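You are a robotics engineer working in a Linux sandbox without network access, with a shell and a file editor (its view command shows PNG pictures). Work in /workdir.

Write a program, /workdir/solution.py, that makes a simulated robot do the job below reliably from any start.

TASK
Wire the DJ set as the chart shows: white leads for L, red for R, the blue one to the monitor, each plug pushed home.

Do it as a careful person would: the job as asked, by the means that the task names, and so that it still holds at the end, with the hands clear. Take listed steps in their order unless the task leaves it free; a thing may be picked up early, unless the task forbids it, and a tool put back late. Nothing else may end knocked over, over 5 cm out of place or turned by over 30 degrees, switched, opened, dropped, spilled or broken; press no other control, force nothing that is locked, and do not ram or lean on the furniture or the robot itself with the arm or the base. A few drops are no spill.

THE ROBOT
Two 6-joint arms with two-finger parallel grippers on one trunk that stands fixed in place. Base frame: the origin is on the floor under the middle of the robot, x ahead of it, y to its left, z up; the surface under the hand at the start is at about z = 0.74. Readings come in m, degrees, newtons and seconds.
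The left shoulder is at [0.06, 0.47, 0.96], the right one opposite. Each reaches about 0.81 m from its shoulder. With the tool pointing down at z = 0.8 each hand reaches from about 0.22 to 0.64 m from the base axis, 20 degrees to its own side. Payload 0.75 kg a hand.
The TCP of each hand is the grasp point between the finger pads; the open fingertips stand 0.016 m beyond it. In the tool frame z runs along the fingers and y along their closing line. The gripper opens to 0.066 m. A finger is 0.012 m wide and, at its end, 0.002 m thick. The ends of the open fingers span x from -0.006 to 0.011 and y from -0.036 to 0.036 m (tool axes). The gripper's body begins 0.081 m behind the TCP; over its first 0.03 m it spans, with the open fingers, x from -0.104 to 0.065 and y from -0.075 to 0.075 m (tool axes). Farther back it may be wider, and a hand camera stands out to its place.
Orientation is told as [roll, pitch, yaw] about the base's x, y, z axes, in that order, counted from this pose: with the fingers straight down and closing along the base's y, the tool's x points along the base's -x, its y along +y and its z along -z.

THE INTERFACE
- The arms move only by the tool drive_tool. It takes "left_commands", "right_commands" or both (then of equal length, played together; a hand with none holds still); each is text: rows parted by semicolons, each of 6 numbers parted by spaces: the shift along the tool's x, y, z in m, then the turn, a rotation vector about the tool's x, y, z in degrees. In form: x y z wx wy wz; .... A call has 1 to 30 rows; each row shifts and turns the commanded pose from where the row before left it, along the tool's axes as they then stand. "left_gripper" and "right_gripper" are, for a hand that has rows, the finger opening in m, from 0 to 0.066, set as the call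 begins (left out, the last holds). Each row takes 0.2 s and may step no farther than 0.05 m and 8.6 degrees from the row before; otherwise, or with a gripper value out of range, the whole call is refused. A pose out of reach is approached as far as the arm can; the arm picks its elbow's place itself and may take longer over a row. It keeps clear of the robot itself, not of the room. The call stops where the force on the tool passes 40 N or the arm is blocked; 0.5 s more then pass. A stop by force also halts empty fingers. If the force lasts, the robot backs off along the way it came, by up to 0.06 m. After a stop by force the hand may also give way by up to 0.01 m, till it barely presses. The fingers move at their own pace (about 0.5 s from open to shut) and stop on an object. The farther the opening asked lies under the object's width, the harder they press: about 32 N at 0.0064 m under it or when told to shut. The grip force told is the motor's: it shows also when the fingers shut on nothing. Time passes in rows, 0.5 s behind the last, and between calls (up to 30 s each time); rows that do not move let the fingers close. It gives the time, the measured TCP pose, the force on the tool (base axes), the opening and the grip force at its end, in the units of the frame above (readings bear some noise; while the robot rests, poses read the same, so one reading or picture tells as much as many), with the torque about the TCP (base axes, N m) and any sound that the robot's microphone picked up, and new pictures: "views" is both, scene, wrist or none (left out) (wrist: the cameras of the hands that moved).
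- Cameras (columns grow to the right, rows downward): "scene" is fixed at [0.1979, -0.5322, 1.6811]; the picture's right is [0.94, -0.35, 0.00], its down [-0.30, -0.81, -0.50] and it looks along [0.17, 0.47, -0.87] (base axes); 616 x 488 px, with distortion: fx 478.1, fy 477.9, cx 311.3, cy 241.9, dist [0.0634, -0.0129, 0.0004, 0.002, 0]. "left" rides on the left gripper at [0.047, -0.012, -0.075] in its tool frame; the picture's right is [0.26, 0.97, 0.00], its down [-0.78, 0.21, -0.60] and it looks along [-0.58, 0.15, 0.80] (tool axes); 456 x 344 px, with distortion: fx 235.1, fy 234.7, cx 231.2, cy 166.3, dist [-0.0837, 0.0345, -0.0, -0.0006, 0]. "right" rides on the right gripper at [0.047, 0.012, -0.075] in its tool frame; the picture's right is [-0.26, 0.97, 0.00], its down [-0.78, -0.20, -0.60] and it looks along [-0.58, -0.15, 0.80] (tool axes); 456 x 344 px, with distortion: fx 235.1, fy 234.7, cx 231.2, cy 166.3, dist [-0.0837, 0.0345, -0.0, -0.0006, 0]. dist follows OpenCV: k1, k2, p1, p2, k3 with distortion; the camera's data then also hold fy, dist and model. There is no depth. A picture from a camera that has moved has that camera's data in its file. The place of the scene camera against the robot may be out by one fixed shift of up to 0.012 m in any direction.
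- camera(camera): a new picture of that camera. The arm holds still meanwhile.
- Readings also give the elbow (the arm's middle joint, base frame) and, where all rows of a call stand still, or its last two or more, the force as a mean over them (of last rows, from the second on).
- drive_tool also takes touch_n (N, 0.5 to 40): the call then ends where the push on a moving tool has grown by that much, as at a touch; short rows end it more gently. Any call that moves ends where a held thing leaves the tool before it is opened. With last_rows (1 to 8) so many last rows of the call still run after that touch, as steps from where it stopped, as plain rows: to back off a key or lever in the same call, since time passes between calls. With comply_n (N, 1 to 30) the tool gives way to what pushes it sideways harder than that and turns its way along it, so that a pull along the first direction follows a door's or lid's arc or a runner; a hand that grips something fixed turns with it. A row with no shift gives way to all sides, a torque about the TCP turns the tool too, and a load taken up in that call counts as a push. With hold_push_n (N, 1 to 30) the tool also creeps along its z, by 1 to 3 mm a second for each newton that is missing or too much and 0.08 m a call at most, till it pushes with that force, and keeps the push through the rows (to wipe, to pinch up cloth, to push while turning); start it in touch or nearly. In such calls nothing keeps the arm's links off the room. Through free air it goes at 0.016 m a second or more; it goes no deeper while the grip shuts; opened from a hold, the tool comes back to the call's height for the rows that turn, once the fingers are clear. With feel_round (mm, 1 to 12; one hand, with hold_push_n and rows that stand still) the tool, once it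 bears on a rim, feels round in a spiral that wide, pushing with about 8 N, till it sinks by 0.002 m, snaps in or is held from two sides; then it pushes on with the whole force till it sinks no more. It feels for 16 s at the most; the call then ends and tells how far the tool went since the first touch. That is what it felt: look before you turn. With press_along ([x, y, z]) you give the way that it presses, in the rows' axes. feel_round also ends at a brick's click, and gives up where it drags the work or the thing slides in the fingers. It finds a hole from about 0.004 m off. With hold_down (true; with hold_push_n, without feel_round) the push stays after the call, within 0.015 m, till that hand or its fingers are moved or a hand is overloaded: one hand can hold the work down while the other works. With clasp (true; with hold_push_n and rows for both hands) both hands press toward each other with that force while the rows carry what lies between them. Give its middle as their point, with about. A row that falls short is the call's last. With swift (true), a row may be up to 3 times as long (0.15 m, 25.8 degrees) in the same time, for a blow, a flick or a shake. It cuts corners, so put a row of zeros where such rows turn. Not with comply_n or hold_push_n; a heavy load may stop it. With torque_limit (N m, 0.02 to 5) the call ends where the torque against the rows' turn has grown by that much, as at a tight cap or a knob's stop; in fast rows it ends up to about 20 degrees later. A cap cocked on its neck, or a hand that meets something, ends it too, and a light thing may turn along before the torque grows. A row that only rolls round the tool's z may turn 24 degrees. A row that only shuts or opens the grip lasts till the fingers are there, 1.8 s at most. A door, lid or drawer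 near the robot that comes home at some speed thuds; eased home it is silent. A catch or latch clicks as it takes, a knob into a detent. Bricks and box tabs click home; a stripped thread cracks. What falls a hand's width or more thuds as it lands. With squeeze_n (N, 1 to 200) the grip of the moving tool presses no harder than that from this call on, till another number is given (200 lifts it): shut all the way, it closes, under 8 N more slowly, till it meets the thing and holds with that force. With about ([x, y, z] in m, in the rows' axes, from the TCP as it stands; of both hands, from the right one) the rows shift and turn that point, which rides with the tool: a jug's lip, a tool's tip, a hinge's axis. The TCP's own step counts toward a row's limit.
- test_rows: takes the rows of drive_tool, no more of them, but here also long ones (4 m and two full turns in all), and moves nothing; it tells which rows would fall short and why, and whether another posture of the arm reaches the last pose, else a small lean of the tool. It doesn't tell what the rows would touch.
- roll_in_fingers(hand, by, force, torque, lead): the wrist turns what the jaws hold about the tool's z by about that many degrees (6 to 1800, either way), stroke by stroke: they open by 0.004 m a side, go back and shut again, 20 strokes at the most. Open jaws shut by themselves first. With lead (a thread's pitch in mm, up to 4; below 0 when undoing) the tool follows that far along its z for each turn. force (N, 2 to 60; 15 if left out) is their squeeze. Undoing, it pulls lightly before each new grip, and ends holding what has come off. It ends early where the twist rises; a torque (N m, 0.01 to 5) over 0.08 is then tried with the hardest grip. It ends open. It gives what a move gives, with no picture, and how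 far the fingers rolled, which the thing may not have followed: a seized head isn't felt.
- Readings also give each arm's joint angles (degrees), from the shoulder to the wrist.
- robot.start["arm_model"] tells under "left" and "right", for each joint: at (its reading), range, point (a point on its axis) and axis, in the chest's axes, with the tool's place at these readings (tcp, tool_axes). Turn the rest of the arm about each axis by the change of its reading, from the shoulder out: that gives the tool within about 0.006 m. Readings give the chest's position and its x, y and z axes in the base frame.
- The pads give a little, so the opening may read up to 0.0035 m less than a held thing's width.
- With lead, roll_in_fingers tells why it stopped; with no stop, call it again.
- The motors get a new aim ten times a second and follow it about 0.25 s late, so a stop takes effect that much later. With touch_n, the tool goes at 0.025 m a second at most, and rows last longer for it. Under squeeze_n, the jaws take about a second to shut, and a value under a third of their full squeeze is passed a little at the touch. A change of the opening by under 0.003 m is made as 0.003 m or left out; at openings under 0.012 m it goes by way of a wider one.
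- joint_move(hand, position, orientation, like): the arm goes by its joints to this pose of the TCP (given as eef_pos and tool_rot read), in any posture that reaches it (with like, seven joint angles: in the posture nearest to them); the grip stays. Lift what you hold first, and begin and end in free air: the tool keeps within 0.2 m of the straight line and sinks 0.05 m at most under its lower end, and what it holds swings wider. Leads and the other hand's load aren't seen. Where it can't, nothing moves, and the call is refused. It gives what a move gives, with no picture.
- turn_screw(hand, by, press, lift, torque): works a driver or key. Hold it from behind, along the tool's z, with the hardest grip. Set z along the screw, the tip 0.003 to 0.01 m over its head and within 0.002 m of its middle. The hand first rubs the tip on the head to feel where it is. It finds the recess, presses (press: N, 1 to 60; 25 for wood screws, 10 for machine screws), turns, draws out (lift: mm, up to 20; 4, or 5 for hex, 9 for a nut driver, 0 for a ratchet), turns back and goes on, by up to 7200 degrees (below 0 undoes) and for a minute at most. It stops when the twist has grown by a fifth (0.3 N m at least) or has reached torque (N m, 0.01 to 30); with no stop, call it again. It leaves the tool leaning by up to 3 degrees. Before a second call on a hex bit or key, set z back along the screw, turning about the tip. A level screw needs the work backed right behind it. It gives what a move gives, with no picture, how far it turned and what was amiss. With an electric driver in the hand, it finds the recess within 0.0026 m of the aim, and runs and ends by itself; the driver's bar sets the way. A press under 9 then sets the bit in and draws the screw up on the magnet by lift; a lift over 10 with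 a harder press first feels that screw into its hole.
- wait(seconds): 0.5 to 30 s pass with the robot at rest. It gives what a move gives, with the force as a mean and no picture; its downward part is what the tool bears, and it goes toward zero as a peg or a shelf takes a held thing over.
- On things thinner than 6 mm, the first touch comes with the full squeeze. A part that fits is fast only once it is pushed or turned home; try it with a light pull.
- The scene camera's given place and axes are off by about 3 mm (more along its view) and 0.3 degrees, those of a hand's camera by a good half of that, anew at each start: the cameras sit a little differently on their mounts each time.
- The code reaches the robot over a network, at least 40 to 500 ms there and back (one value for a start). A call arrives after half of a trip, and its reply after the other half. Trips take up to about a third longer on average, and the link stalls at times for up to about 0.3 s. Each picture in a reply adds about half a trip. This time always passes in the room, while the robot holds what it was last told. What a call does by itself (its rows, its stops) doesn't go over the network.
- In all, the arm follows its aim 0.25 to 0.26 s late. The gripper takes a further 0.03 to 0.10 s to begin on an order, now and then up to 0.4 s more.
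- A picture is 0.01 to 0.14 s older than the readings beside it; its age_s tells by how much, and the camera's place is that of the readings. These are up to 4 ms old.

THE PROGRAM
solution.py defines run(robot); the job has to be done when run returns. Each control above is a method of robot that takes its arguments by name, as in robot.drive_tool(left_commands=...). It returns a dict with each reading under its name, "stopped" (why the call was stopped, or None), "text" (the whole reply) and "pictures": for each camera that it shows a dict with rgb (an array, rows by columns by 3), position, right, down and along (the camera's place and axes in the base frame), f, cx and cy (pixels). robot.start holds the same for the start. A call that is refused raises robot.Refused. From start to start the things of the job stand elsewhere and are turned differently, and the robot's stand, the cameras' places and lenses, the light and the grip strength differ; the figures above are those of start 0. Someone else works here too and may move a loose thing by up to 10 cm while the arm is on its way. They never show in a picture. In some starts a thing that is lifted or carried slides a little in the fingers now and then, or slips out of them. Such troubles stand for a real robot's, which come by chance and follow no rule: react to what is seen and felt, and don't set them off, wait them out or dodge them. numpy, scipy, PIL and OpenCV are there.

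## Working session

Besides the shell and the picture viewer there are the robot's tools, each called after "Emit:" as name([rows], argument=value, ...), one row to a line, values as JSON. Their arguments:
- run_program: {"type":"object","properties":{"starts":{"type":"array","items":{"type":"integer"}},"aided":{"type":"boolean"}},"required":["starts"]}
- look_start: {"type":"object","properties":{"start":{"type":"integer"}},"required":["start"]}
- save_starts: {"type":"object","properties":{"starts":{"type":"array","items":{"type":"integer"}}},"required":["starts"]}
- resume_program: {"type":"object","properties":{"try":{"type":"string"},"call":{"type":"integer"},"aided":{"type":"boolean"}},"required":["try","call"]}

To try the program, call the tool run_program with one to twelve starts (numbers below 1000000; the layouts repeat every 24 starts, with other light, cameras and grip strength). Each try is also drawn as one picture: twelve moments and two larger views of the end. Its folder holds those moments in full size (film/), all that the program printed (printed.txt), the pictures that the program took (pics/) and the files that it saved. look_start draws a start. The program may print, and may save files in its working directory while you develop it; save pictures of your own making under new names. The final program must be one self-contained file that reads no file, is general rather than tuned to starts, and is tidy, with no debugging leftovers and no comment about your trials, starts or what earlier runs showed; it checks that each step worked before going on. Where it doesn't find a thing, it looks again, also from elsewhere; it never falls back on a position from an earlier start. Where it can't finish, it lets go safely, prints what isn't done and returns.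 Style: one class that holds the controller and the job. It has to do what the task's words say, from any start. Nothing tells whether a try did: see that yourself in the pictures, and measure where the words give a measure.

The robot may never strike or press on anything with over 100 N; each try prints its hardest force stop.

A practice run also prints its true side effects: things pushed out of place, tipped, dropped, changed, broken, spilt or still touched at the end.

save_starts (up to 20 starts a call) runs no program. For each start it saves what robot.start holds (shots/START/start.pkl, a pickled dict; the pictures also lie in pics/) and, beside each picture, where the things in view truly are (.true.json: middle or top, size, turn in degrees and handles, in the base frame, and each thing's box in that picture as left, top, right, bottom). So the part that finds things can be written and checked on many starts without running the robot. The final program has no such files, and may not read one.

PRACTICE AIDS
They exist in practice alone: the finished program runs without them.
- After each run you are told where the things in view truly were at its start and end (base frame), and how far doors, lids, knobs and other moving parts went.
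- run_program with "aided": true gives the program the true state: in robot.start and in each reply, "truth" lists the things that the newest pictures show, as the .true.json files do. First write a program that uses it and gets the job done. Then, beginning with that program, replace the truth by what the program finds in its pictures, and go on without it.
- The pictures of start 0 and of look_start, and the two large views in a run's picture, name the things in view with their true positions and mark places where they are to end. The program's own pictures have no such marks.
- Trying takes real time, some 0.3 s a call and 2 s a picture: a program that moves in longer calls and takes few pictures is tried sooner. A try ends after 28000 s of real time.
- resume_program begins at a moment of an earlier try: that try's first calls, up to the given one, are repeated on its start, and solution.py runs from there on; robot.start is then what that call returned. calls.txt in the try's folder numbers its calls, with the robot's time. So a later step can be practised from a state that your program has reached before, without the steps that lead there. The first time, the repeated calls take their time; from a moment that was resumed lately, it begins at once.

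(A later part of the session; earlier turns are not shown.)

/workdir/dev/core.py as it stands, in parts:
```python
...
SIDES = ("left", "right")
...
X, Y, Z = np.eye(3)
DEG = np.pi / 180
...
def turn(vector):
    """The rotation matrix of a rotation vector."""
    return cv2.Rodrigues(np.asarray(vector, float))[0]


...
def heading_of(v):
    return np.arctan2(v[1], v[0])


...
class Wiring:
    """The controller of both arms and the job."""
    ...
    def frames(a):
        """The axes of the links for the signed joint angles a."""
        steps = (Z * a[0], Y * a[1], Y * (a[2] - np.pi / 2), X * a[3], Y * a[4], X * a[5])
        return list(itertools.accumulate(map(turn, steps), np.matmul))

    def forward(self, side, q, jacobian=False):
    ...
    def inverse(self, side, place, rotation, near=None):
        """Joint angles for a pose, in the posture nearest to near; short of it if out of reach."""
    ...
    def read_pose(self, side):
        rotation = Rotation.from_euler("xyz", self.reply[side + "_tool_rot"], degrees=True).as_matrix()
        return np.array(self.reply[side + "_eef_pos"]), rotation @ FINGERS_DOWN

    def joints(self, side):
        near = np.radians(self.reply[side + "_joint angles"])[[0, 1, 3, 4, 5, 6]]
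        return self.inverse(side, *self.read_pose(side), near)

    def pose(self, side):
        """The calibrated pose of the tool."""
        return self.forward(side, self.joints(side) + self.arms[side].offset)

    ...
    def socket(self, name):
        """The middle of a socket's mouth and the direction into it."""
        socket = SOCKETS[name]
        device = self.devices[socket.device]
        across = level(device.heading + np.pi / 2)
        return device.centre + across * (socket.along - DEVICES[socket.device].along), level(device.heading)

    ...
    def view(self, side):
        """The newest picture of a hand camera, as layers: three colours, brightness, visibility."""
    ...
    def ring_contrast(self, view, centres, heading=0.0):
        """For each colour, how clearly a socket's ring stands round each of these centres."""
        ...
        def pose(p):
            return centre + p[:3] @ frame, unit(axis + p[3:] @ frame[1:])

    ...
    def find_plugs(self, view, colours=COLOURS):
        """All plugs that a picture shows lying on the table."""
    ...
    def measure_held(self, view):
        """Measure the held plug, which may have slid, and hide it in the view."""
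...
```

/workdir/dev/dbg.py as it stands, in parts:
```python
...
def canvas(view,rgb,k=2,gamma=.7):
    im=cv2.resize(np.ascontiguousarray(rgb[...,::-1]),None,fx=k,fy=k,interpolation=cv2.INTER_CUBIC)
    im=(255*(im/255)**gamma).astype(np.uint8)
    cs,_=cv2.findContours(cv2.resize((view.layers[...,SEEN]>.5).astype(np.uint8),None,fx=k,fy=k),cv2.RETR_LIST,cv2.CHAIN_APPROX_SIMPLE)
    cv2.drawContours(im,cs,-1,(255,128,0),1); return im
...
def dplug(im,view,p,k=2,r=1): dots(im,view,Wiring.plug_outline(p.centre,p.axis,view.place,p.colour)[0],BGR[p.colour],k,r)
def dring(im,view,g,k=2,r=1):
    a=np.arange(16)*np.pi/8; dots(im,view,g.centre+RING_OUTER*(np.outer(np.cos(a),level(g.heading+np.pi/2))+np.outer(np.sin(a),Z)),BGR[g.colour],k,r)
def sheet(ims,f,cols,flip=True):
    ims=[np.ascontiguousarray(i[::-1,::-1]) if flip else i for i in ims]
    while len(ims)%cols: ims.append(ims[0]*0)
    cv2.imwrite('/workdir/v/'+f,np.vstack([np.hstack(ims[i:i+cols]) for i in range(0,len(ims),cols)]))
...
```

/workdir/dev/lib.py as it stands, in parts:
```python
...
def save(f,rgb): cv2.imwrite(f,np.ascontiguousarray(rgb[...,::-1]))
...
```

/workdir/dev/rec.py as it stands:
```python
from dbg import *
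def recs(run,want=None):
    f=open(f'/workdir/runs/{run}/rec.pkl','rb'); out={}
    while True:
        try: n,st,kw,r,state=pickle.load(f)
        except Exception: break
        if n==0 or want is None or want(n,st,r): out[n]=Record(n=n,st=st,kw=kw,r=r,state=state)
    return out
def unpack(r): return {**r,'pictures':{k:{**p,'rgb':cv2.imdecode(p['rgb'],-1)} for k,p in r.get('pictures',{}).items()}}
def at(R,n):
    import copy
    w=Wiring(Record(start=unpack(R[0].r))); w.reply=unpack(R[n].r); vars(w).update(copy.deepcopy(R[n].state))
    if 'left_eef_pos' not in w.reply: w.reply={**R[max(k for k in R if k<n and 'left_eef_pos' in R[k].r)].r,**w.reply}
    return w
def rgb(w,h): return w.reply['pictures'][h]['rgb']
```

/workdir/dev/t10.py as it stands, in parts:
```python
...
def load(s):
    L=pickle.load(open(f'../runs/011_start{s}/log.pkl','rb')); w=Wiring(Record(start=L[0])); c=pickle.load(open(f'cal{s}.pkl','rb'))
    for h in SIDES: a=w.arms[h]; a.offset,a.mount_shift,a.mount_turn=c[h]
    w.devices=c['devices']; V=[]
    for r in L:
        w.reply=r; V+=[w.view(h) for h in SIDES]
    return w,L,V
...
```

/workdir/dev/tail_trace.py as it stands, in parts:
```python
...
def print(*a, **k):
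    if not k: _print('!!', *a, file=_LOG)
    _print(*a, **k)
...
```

```bash
cd /workdir/dev; cat > a1.py <<'E'
from rec import *
R=recs('012_start0',lambda n,st,r: n<=45)
for n in sorted(R): print(n,R[n].st,list(R[n].r.get('pictures',{})))
ims=[]
for n in (21,22,23):
    w=at(R,n); v=w.view('left'); w.measure_held(v)
    im=canvas(v,rgb(w,'left'))
    m,i=w.socket('DECK A OUT L'); dring(im,v,Record(centre=m,heading=0,colour='white'))
    ims.append(im)
    print(w.pose('left')[0], w.ring_contrast(v,m[None]))
sheet(ims,'a1.png',2)
E
OMP_NUM_THREADS=1 python3 a1.py | tail -36
```

```text
13 pick>move ['left']
14 pick>feel []
15 pick>grip []
16 pick>move ['left']
17 other_end>travel>move []
18 other_end>tour>move ['right']
19 other_end>tour>move ['right']
20 plug_in>line_up>travel>move []
21 plug_in>line_up>travel>move ['left']
22 plug_in>line_up>travel>move ['left']
23 plug_in>line_up>travel>move ['left']
24 let_go>lay_down>travel>move []
25 let_go>lay_down>feel []
26 let_go>lay_down>release>grip []
27 let_go>lay_down>release>move []
28 survey>tour>move ['right', 'left']
29 survey>tour>move ['right', 'left']
30 survey>tour>move ['right', 'left']
31 pick>travel>move []
32 pick>travel>move ['right']
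33 pick>move []
34 pick>move ['right']
35 pick>feel []
36 pick>grip []
37 pick>move ['right']
38 other_end>travel>move []
39 other_end>travel>move []
40 other_end>tour>move ['left']
41 other_end>tour>move ['left']
42 other_end>travel>move []
43 other_end>travel>move []
44 other_end>tour>move ['left']
45 other_end>tour>move ['left']
[0.41 0.24 0.83] [[0. 0. 0.]]
[0.38 0.27 0.83] [[0. 0. 0.]]
[0.36 0.24 0.87] [[0. 0. 0.]]
```

View /workdir/v/a1.png

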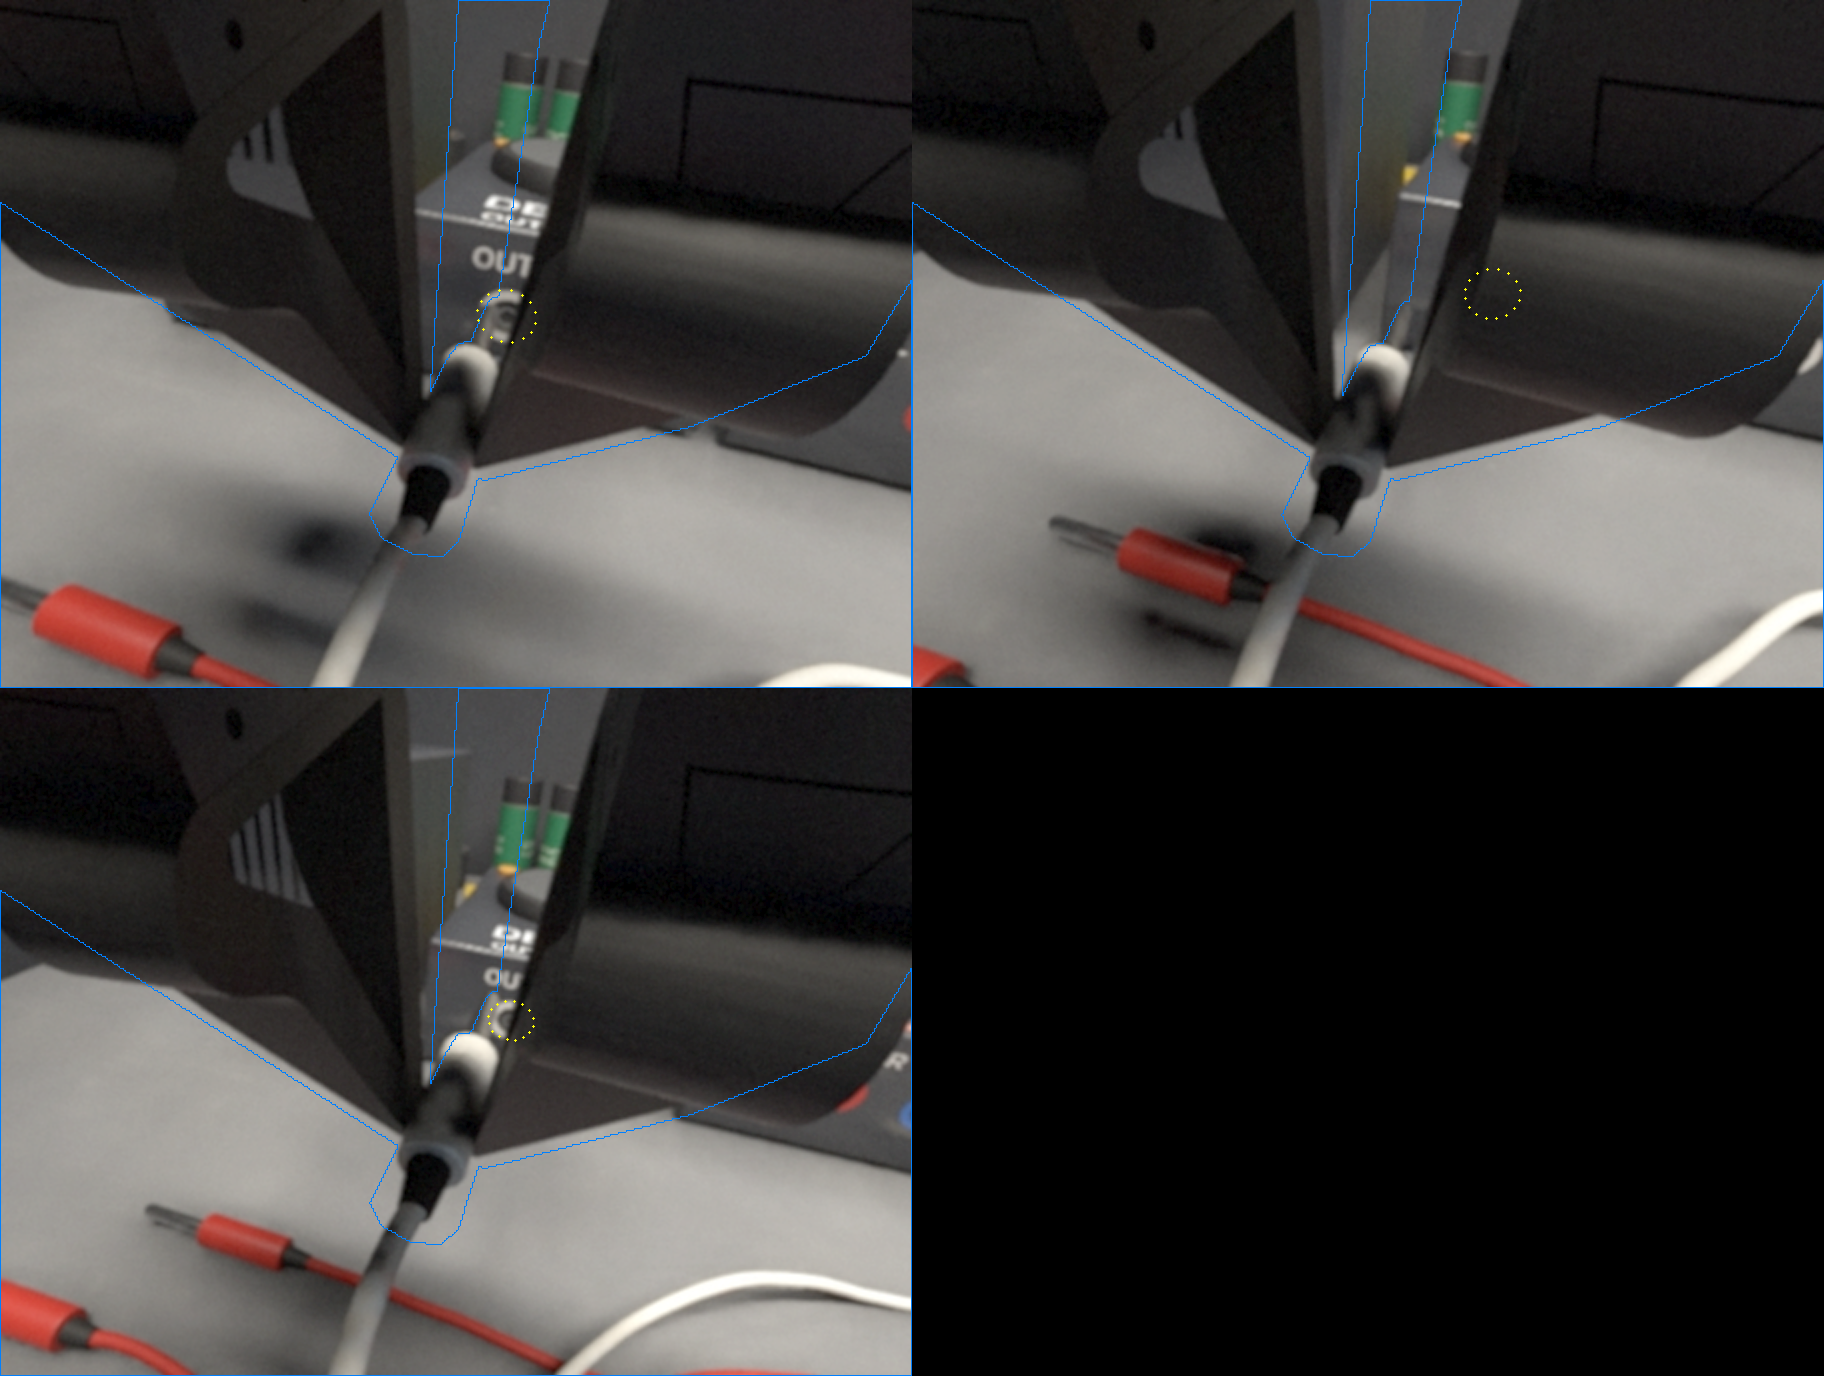

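```bash
cd /workdir/dev; cat > a2.py <<'E'
from rec import *
R=recs('012_start0',lambda n,st,r: n<=45)
ims=[]
for n,h in ((32,'right'),(34,'right'),(37,'right'),(41,'left')):
    w=at(R,n); v=w.view(h)
    im=canvas(v,rgb(w,h))
    for p in w.find_plugs(v,['white']):
        dplug(im,v,p); print(n,p.centre*1000,heading_of(p.axis)/DEG,p.share,p.likeness)
    ims.append(im)
sheet(ims,'a2.png',2)
E
OMP_NUM_THREADS=1 python3 a2.py | tail -36
```

```text
32 [ 420.86 -369.25  746.19] 93.78475643718065 0.7674418604651163 0.8903393
34 [ 420.26 -370.42  746.52] -89.48198063168026 0.5510204081632653 1.074027
41 [359.27 162.51 746.66] 128.29763926491827 0.47619047619047616 0.67640716
```

View /workdir/v/a2.png

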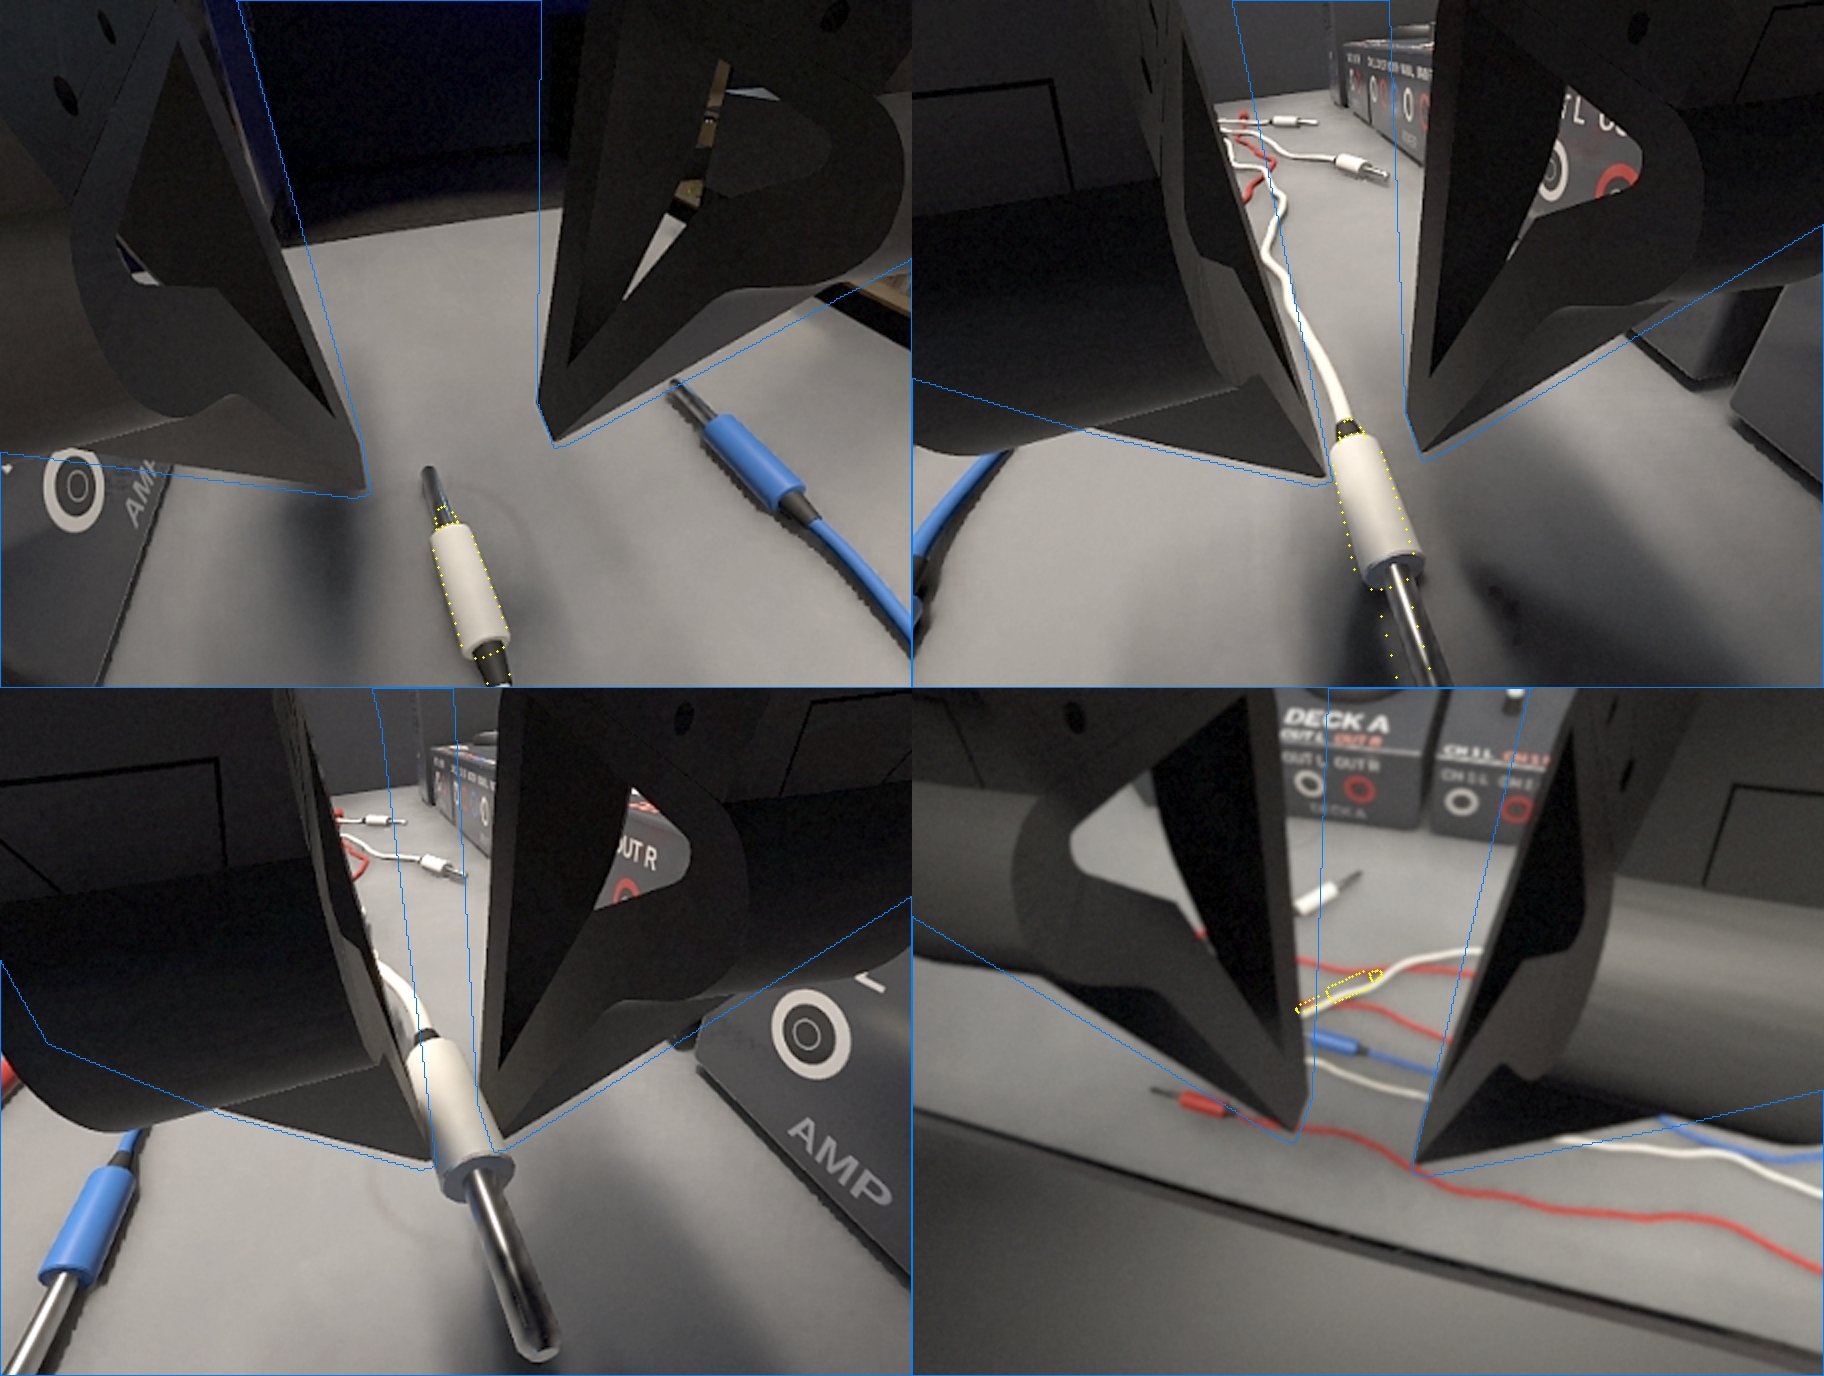

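```bash
cd /workdir/dev; cat > a3.py <<'E'
from rec import *
R=recs('012_start0',lambda n,st,r: n<=70)
for n in list(range(12,28))+list(range(50,62)):
    w=at(R,n); 
    hs=[h for h in SIDES if h+'_commands' in R[n].kw]; h=hs[0]
    cmd=R[n+1].state['arms'][h].command
    print(n,R[n].st[:28].ljust(28),h[0],w.pose(h)[0]*1000,'cmd-meas',(w.forward(h,cmd)[0]-w.read_pose(h)[0])*1000,(cmd-w.joints(h))/DEG,np.round(w.reply[h+'_wrist_force']),len(R[n].kw[h+'_commands'].split(';')))
print(R[14].r['text'])
E
OMP_NUM_THREADS=1 python3 a3.py | cut -c1-250
```

```text
12 pick>travel>move             l [454.55 221.73 821.78] cmd-meas [ 5.27 -3.49  6.5 ] [ 0.05 -0.3  -0.9  -0.37  0.01  0.28] [-5.  3.  0.] 18
13 pick>move                    l [458.6  223.88 783.16] cmd-meas [ 2.4  -0.46  2.29] [-0.11 -0.36  0.12 -0.2  -0.53  0.19] [-1.  0.  2.] 4
14 pick>feel                    l [466.38 219.76 759.88] cmd-meas [ 5.81 -3.21  4.8 ] [-0.18 -0.17 -0.91  0.07 -0.1  -0.22] [-8.  6.  4.] 7
15 pick>grip                    l [467.28 219.76 759.58] cmd-meas [ 4.91 -3.21  5.1 ] [-0.08 -0.28 -0.72 -0.01 -0.08 -0.17] [-4.  3.  4.] 3
16 pick>move                    l [455.37 219.95 804.37] cmd-meas [ 3.14 -3.54 20.49] [ 0.02 -2.76  0.39  0.16 -0.05 -0.39] [ 6. -4. -3.] 5
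17 other_end>travel>move        l [394.74 498.37 818.58] cmd-meas [ 4.39  0.12 10.83] [ 0.01 -1.81 -0.08 -0.17  0.19 -0.06] [ 6. -1. -2.] 13
18 other_end>tour>move          r [ 230.6  -101.37  998.3 ] cmd-meas [0.57 3.96 5.53] [ 0.09 -0.16 -0.88  0.31 -0.09 -0.02] [-3. -6. -1.] 10
19 other_end>tour>move          r [ 231.23 -259.76  999.74] cmd-meas [-0.3  -2.23  6.49] [-0.29 -1.61  0.21 -0.03 -0.09 -0.28] [4. 4. 1.] 6
20 plug_in>line_up>travel>move  r [ 228.55 -419.85 1001.64] cmd-meas [-0.99 -1.85  2.76] [-0.56 -0.9   0.05  0.03  0.2  -0.58] [5. 1. 1.] 6
21 plug_in>line_up>travel>move  l [414.41 235.93 830.52] cmd-meas [ 4.79 -4.97  5.39] [ 0.14 -0.18 -0.81 -0.22 -0.21 -0.17] [-4.  3.  2.] 11
22 plug_in>line_up>travel>move  l [384.25 266.01 827.3 ] cmd-meas [ 2.93 -1.55 12.29] [-0.16 -2.06  0.36 -0.02 -0.44 -0.29] [ 5. -5. -2.] 3
23 plug_in>line_up>travel>move  l [363.98 236.81 868.52] cmd-meas [ 5.08 -6.12 16.47] [ 0.12 -1.83 -0.91  0.12  0.21 -0.23] [-1.  1. -4.] 3
24 let_go>lay_down>travel>move  l [405.79 202.24 776.36] cmd-meas [ 2.1  -1.06  2.23] [-0.18 -0.22 -0.13  0.19 -0.27 -0.14] [-0. -0.  3.] 6
25 let_go>lay_down>feel         l [409.01 199.34 759.95] cmd-meas [ 5.06 -4.27  4.1 ] [-0.03 -0.17 -0.56 -0.57 -0.49  0.66] [-4.  4.  3.] 5
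26 let_go>lay_down>release>grip l [409.02 199.16 759.96] cmd-meas [ 5.06 -4.07  4.1 ] [ 0.03 -0.16 -0.55 -0.9  -0.41  1.1 ] [-2.  0. -0.] 3
27 let_go>lay_down>release>move l [399.19 199.47 808.42] cmd-meas [ 2.06 -3.4  15.26] [ 0.11 -2.22  0.34  0.   -0.17 -0.1 ] [ 4. -3. -4.] 6
50 let_go>lay_down>release>grip r [ 412.13 -477.21  759.23] cmd-meas [ 4.46 -0.79  1.34] [-0.13 -0.08 -0.28 -0.62 -0.44  0.3 ] [-3.  0.  1.] 3
51 let_go>lay_down>release>move r [ 401.12 -475.72  808.38] cmd-meas [2.58 0.42 9.48] [-0.02 -1.86  0.38 -0.03 -0.17 -0.19] [ 5. -0. -3.] 6
52 survey>tour>move             l [ 230.21  419.08 1001.96] cmd-meas [ 2.89 -1.51  2.76] [-0.05  0.16 -0.75  0.3   0.11 -0.29] [-2.  0. -2.] 20
53 survey>tour>move             l [ 230.31  261.06 1000.34] cmd-meas [ 2.11 -4.78  3.04] [ 0.25  0.   -0.75  0.3  -0.44  0.35] [-3.  3. -2.] 6
54 survey>tour>move             l [230.11 100.46 998.09] cmd-meas [-0.67 -3.84  5.7 ] [ 0.28 -0.24 -0.84  0.19  0.02  0.26] [-4.  6. -2.] 6
55 pick>travel>move             l [ 229.9   419.99 1000.14] cmd-meas [-1.45  0.85  3.  ] [-0.24 -0.99  0.06  0.05  0.2  -0.35] [ 4. -1.  1.] 9
56 pick>travel>move             r [445.73 -57.13 818.35] cmd-meas [2.94 4.22 5.88] [ 0.11 -0.14 -0.78 -0.37 -0.1   0.35] [-6. -7. -1.] 20
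57 pick>move                    r [463.57 -64.24 781.25] cmd-meas [4.89 4.03 6.95] [-0.05 -0.34 -0.55 -0.47 -0.55 -0.14] [-6. -5.  2.] 4
58 pick>feel                    r [470.28 -57.93 761.09] cmd-meas [4.56 3.27 4.11] [-0.09 -0.01 -0.66 -0.39 -0.44  0.41] [-8. -8.  4.] 7
59 pick>grip                    r [470.38 -57.63 760.29] cmd-meas [4.46 2.97 4.91] [-0.1  -0.16 -0.53 -0.38 -0.43  0.39] [-6. -7.  4.] 3
60 pick>move                    r [431.02 -21.64 795.29] cmd-meas [ 2.06  5.7  28.15] [ 0.15 -3.11  0.63 -0.08 -0.2  -0.  ] [ 5.  7. -4.] 9
61 other_end>travel>move        r [ 397.02 -566.49  820.95] cmd-meas [ 8.13 -2.5  11.1 ] [-0.12 -1.38 -0.63 -0.31 -0.16 -0.06] [ 1.  1. -2.] 22
clock: 68.2
left_eef_pos: [0.465, 0.2231, 0.7607]
left_tool_rot: [-9.8, -18.1, 95.8]
left_wrist_force: [-8.3, 6.0, 4.4]
left_moment: [-0.07, 0.05, -0.06]
left_opening: 0.0263
left_gripper_force: 1.1
left_joint angles: [39.5, 44.4, 0.0, 83.5, -22.8, 60.1, 146.5]
left_elbow: [0.2551, 0.3092, 1.1319]
right_eef_pos: [0.2266, -0.4212, 1.0021]
right_tool_rot: [0.2, 17.5, -0.2]
right_wrist_force: [2.5, 0.5, -0.6]
right_moment: [0.03, 0.0, -0.03]
right_opening: 0.0659
right_gripper_force: 0.1
right_joint angles: [11.9, -22.7, 0.0, 125.6, 3.8, 94.2, 11.8]
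right_elbow: [0.0008, -0.4831, 1.26]
left joints allow a turn about the tool's z of: [320.0, -20.0]
chest position: [-0.0001, 0.0001, 0.9599]
chest axes: [[1.0, 0.0, 0.0001], [0.0, 1.0, 0.0], [-0.0001, 0.0, 1.0]]
```

```bash
cd /workdir/dev; cat > a4.py <<'E'
from rec import *
import copy
f=open('/workdir/runs/012_start0/rec.pkl','rb'); L=[]
while True:
    try: n,st,kw,r,state=pickle.load(f)
    except Exception: break
    if n: r['pictures']={}
    L.append(Record(n=n,st=st,kw=kw,r=r,state=state))
w=Wiring(Record(start=unpack(L[0].r))); D=[]
for a,b,c in zip(L[1:],L[2:],L[3:]):
    if not b.st.endswith('move') or b.r['stopped']: continue
    for h in SIDES:
        if h+'_commands' not in b.kw or 'left_eef_pos' not in a.r: continue
        w.reply=a.r; q0=w.joints(h); w.reply=b.r; q=w.joints(h)
        cmd=c.state['arms'][h].command
        rows=np.array([[float(x) for x in t.split()] for t in b.kw[h+'_commands'].split(';')])
        p,Rm=w.forward(h,cmd); qs=[cmd]
        for row in rows[::-1][:4]:
            Rm=Rm@turn(row[3:]*DEG).T; p=p-Rm@row[:3]; qs.append(w.inverse(h,p,Rm,cmd))
        if np.abs(rows[-1]).max()>1e-9: continue
        arm=w.arms[h]; fr=w.frames(q*arm.signs); elbow=arm.shoulder+fr[1]@arm.upper; wrist=elbow+fr[2][:,0]*arm.fore; tcp=w.forward(h,q)[0]
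        rad=lambda P:(P-arm.shoulder)@fr[0][:,0]
        D.append(np.r_[b.n,h=='left',rad(elbow),rad(wrist),rad(tcp),(cmd-q)/DEG,(qs[0]-qs[2])/DEG,(qs[0]-qs[3 if len(qs)>3 else 2])/DEG,q/DEG])
np.save('lag.npy',np.array(D)); D=np.array(D); print(D.shape)
import matplotlib; matplotlib.use('Agg'); import matplotlib.pyplot as plt
fig,ax=plt.subplots(4,3,figsize=(15,13))
for s in (0,1):
  for j in range(6):
    d=D[D[:,1]==s]; a=ax[2*s+j//3,j%3]
    x=d[:,3] if j!=2 else d[:,3]-d[:,2]
    if j in(0,3,4,5): x=d[:,0]
    a.scatter(x,d[:,5+j],c=np.clip(d[:,11+j],-1,1),cmap='coolwarm',s=10); a.set_title(f'{["right","left"][s]} j{j}'); a.grid()
plt.tight_layout(); plt.savefig('/workdir/v/lag.png',dpi=80)
E
OMP_NUM_THREADS=1 python3 a4.py | cut -c1-250
```

```text
(587, 29)Traceback (most recent call last):
  File "/workdir/dev/a4.py", line 25, in <module>
    import matplotlib; matplotlib.use('Agg'); import matplotlib.pyplot as plt
    ^^^^^^^^^^^^^^^^^
ModuleNotFoundError: No module named 'matplotlib'
```

```bash
cd /workdir/dev; cat > plot.py <<'E'
import cv2,numpy as np
def scatter(x,y,c,title,W=480,H=300):
    im=np.full((H,W,3),255,np.uint8); x0,x1,y0,y1=x.min(),x.max(),y.min(),y.max()
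    X=lambda v:int(40+(v-x0)/(x1-x0+1e-9)*(W-50)); Y=lambda v:int(H-20-(v-y0)/(y1-y0+1e-9)*(H-40))
    for v in np.linspace(y0,y1,6): cv2.line(im,(40,Y(v)),(W,Y(v)),(220,)*3); cv2.putText(im,'%.2f'%v,(0,Y(v)),0,.35,(0,0,0))
    for v in np.linspace(x0,x1,6): cv2.putText(im,'%.2f'%v,(X(v)-15,H-4),0,.35,(0,0,0))
    for a,b,k in zip(x,y,c): cv2.circle(im,(X(a),Y(b)),2,(0,0,255) if k>.25 else (255,0,0) if k<-.25 else (150,150,150),-1)
    cv2.putText(im,title,(50,12),0,.45,(0,0,0)); return im
E
cat > a5.py <<'E'
from plot import *; from dbg import sheet
D=np.load('lag.npy'); ims=[]
for s in (0,1):
  for j in range(6):
    d=D[D[:,1]==s]
    x=d[:,3] if j!=2 else d[:,3]-d[:,2]
    if j in(0,3,4,5): x=d[:,0]
    ims.append(scatter(x,d[:,5+j],d[:,11+j],f'{["right","left"][s]} j{j}'))
sheet(ims,'lag.png',3,False)
E
python3 a5.py
```

```text
(no output)
```

View /workdir/v/lag.png

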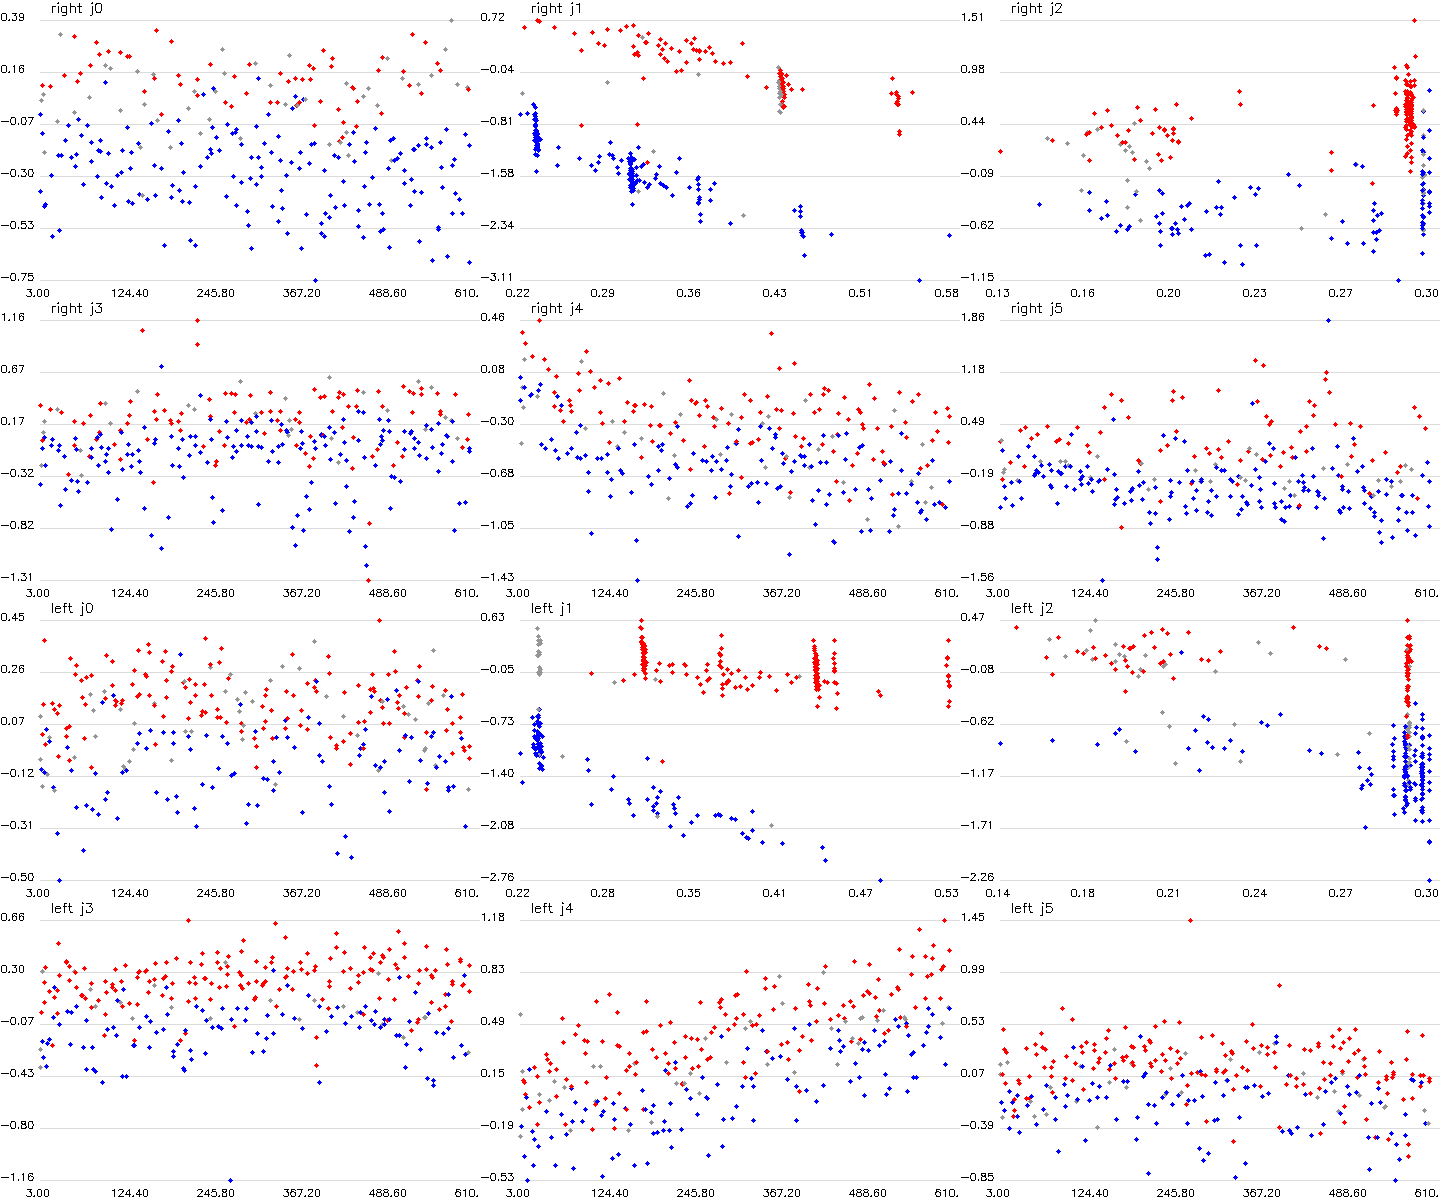

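```bash
cd /workdir; sed -i 's/ \(left\|right\) joints allow a turn[^]]*\]//g' runs/012_start0/log.txt; grep -n -B3 "did not shut" runs/012_start0/log.txt | cut -c1-160 | head -40; grep -c . runs/012_start0/log.txt; grep "STOP\|HEARD" runs/012_start0/log.txt | cut -c1-260 | head -20; grep "^!!\|CHOOSE" runs/012_start0/log.txt | cut -c1-110
```

```text
418-#218 t634.0 pick>feel l[381.2 395.1 759.7] F[-5  2  2] o25.5   
419-#219 t635.6 pick>grip l[382.4 394.7 759.5] F[-3  2  2] o0.0   
420-#220 t637.3 pick>grip l[383.1 393.8 759.3] F[-2  1  2] o25.9   
421:!! Setback: the fingers did not shut on a red plug alone
--
883-#456 t1293.1 pick>feel l[410.1 405.  760.1] F[-6  1  2] o19.6   
884-#457 t1294.7 pick>grip l[411.9 403.8 759.6] F[-1  1  2] o0.0   
885-#458 t1296.4 pick>grip l[411.9 404.  759.7] F[-4  2  1] o20.0   
886:!! Setback: the fingers did not shut on a white plug alone
--
953-#491 t1390.3 pick>feel l[352.  409.4 759.8] F[-3  2  2] o25.9   
954-#492 t1392.0 pick>grip l[352.6 409.2 759. ] F[-4  2  2] o2.2   
955-#493 t1394.3 pick>grip l[353.8 409.1 759.1] F[ 4 -2  1] o25.9   
956:!! Setback: the fingers did not shut on a red plug alone
--
1056-#543 t1534.0 pick>feel r[ 329.2 -531.4  761. ] F[-1  1  2] o20.4   
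1057-#544 t1535.7 pick>grip r[ 330.  -531.9  760.1] F[0 1 3] o0.0   
1058-#545 t1537.3 pick>grip r[ 330.  -532.2  760. ] F[0 0 2] o20.0   
1059:!! Setback: the fingers did not shut on a white plug alone
--
1076-#552 t1560.7 pick>feel l[438.7 397.9 761.1] F[-4  2  2] o25.5   
1077-#553 t1562.4 pick>grip l[439.2 397.8 760.7] F[-4  1  1] o0.0   
1078-#554 t1564.4 pick>grip l[439.3 397.8 760.7] F[ 1  0 -1] o25.9   
1079:!! Setback: the fingers did not shut on a red plug alone
--
1134-#581 t1641.8 pick>feel l[410.8 406.2 759.3] F[-4  1  2] o25.5   
1135-#582 t1643.5 pick>grip l[411.6 406.1 759.1] F[-3  1  2] o0.0   
1136-#583 t1645.1 pick>grip l[412.5 405.9 759.2] F[-1  0  3] o25.9   
1137:!! Setback: the fingers did not shut on a white plug alone
1192
#427 t1216.7 let_go>lay_down>travel>move r[ 341.9 -275.1  782.9] F[1 2 2] o12.6  HEARD thud, thud 
#600 t1701.0 other_end>tour>move l[328.  340.2 982.8] F[-4  3 -2] o25.9 PIC HEARD thud, thud, thud 
#607 t1718.0 let_go>lay_down>release>move r[ 393.6 -401.4  804.6] F[ 5  2 -3] o25.5  HEARD thud 
#608 t1723.1 survey>tour>move l[ 227.   419.3 1001.6] F[ 4 -2  1] o25.9 r[ 228.4  -96.3 1002. ] F[-4 -5 -1] o25.5 PIC HEARD thud 
== CHOOSE DECK A OUT L left white [467.1 226.6 746.4] ease 0.81 tilt 18 roll -10
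!! Setback: the socket DECK A OUT L is not seen
== CHOOSE DECK B OUT L right white [ 422.6 -369.9  746.7] ease 0.95 tilt 18 roll 0
!! Setback: the other end of a white lead was not made out
== CHOOSE DECK B OUT L right white [474.1 -52.  747.3] ease 0.56 tilt 12 roll 20
!! Setback: the other end of a white lead was not made out
== CHOOSE DECK A OUT R left red [378.3 315.  746.8] ease 0.97 tilt 24 roll 0
!! Setback: the other end of a red lead was not made out
== CHOOSE DECK B OUT R right red [ 349.8 -179.5  746.5] ease 0.95 tilt 18 roll 0
!! Setback: the other end of a red lead was not made out
== CHOOSE DECK A OUT R left red [481.2 197.5 746.6] ease 0.95 tilt 18 roll 0
!! Setback: the socket DECK A OUT R is not seen
== CHOOSE DECK B OUT L right white [ 436.6 -476.1  745.7] ease 0.88 tilt 18 roll 5
!! Setback: the other end of a white lead was not made out
== CHOOSE DECK B OUT R right red [330.5 -42.4 746.8] ease 0.95 tilt 18 roll 0
!! Setback: the other end of a red lead was not made out
== CHOOSE DECK A OUT L left white [286.1 281.5 747.3] ease 0.97 tilt 24 roll 0
!! Setback: the socket DECK A OUT L is not seen
== CHOOSE DECK A OUT R left red [380.  399.7 746.6] ease 0.97 tilt 24 roll 0
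!! Setback: the fingers did not shut on a red plug alone
== CHOOSE DECK B OUT L right white [ 394.7 -323.7  747.1] ease 0.81 tilt 18 roll 10
!! Setback: the other end of a white lead was not made out
== CHOOSE DECK B OUT R right red [ 437.7 -530.7  746.6] ease 0.81 tilt 18 roll -10
!! Setback: the other end of a red lead was not made out
== CHOOSE DECK A OUT L left white [438.6 223.9 747.2] ease 0.81 tilt 18 roll -10
!! Setback: the other end of a white lead was not made out
== CHOOSE DECK A OUT R left red [349.1  59.3 746.5] ease 0.97 tilt 24 roll 0
!! Setback: the other end of a red lead was not made out
== CHOOSE DECK B OUT R right red [ 467.7 -394.3  746.7] ease 0.95 tilt 18 roll 0
!! Setback: the other end of a red lead was not made out
== CHOOSE DECK A OUT R left red [461.4 385.4 746.6] ease 0.91 tilt 24 roll -5
!! Setback: the other end of a red lead was not made out
== CHOOSE DECK B OUT L right white [252.8 -77.3 746.9] ease 0.77 tilt 24 roll -15
!! Setback: the socket DECK B OUT L is not seen
== CHOOSE DECK B OUT L right white [ 363.4 -158.5  747. ] ease 0.85 tilt 18 roll -5
!! Setback: the socket DECK B OUT L is not seen
== CHOOSE DECK A OUT R left red [353.4 256.8 746.9] ease 0.70 tilt 24 roll -20
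!! Setback: the other end of a red lead was not made out
== CHOOSE DECK B OUT R right red [ 219.8 -303.7  746.4] ease 0.68 tilt 18 roll -20
!! Setback: the socket DECK B OUT R is not seen
== CHOOSE DECK B OUT R right red [ 351.2 -282.   746.5] ease 0.95 tilt 18 roll 0
!! Setback: the socket DECK B OUT R is not seen
== CHOOSE DECK A OUT L left white [410.  399.7 746.6] ease 0.97 tilt 24 roll 0
!! Setback: the fingers did not shut on a white plug alone
== CHOOSE DECK B OUT L right white [ 384.4 -490.2  746.3] ease 0.75 tilt 24 roll -15
!! Setback: the other end of a white lead was not made out
== CHOOSE DECK B OUT L right white [ 380.  -200.3  746.6] ease 0.95 tilt 18 roll 0
!! Setback: a white plug is not where it was
== CHOOSE DECK A OUT R left red [350.  399.7 746.6] ease 0.97 tilt 24 roll 0
!! Setback: the fingers did not shut on a red plug alone
== CHOOSE DECK B OUT R right red [ 475.  -397.4  746.7] ease 0.95 tilt 18 roll 0
!! Setback: the other end of a red lead was not made out
== CHOOSE DECK A OUT R left red [352.8 357.2 747.2] ease 0.97 tilt 24 roll 0
!! Setback: the other end of a red lead was not made out
== CHOOSE DECK B OUT L right white [ 328.9 -541.8  746.3] ease 0.95 tilt 18 roll 0
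!! Setback: the fingers did not shut on a white plug alone
== CHOOSE DECK A OUT R left red [441.1 405.8 746.2] ease 0.91 tilt 24 roll -5
!! Setback: the fingers did not shut on a red plug alone
== CHOOSE DECK A OUT R left red [416.5 438.8 747.5] ease 0.97 tilt 24 roll 0
!! Setback: the other end of a red lead was not made out
== CHOOSE DECK A OUT L left white [410.  399.7 746.6] ease 0.97 tilt 24 roll 0
!! Setback: the fingers did not shut on a white plug alone
== CHOOSE DECK B OUT L right white [ 385.8 -455.4  746.4] ease 0.90 tilt 24 roll -5
!! Setback: the other end of a white lead was not made out
!! Not done: MONITOR IN, DECK A OUT L, DECK A OUT R, CH 1 L, CH 1 R, BOOTH, MAIN L, MAIN R, CH 2 L, CH 2 R, DE
```

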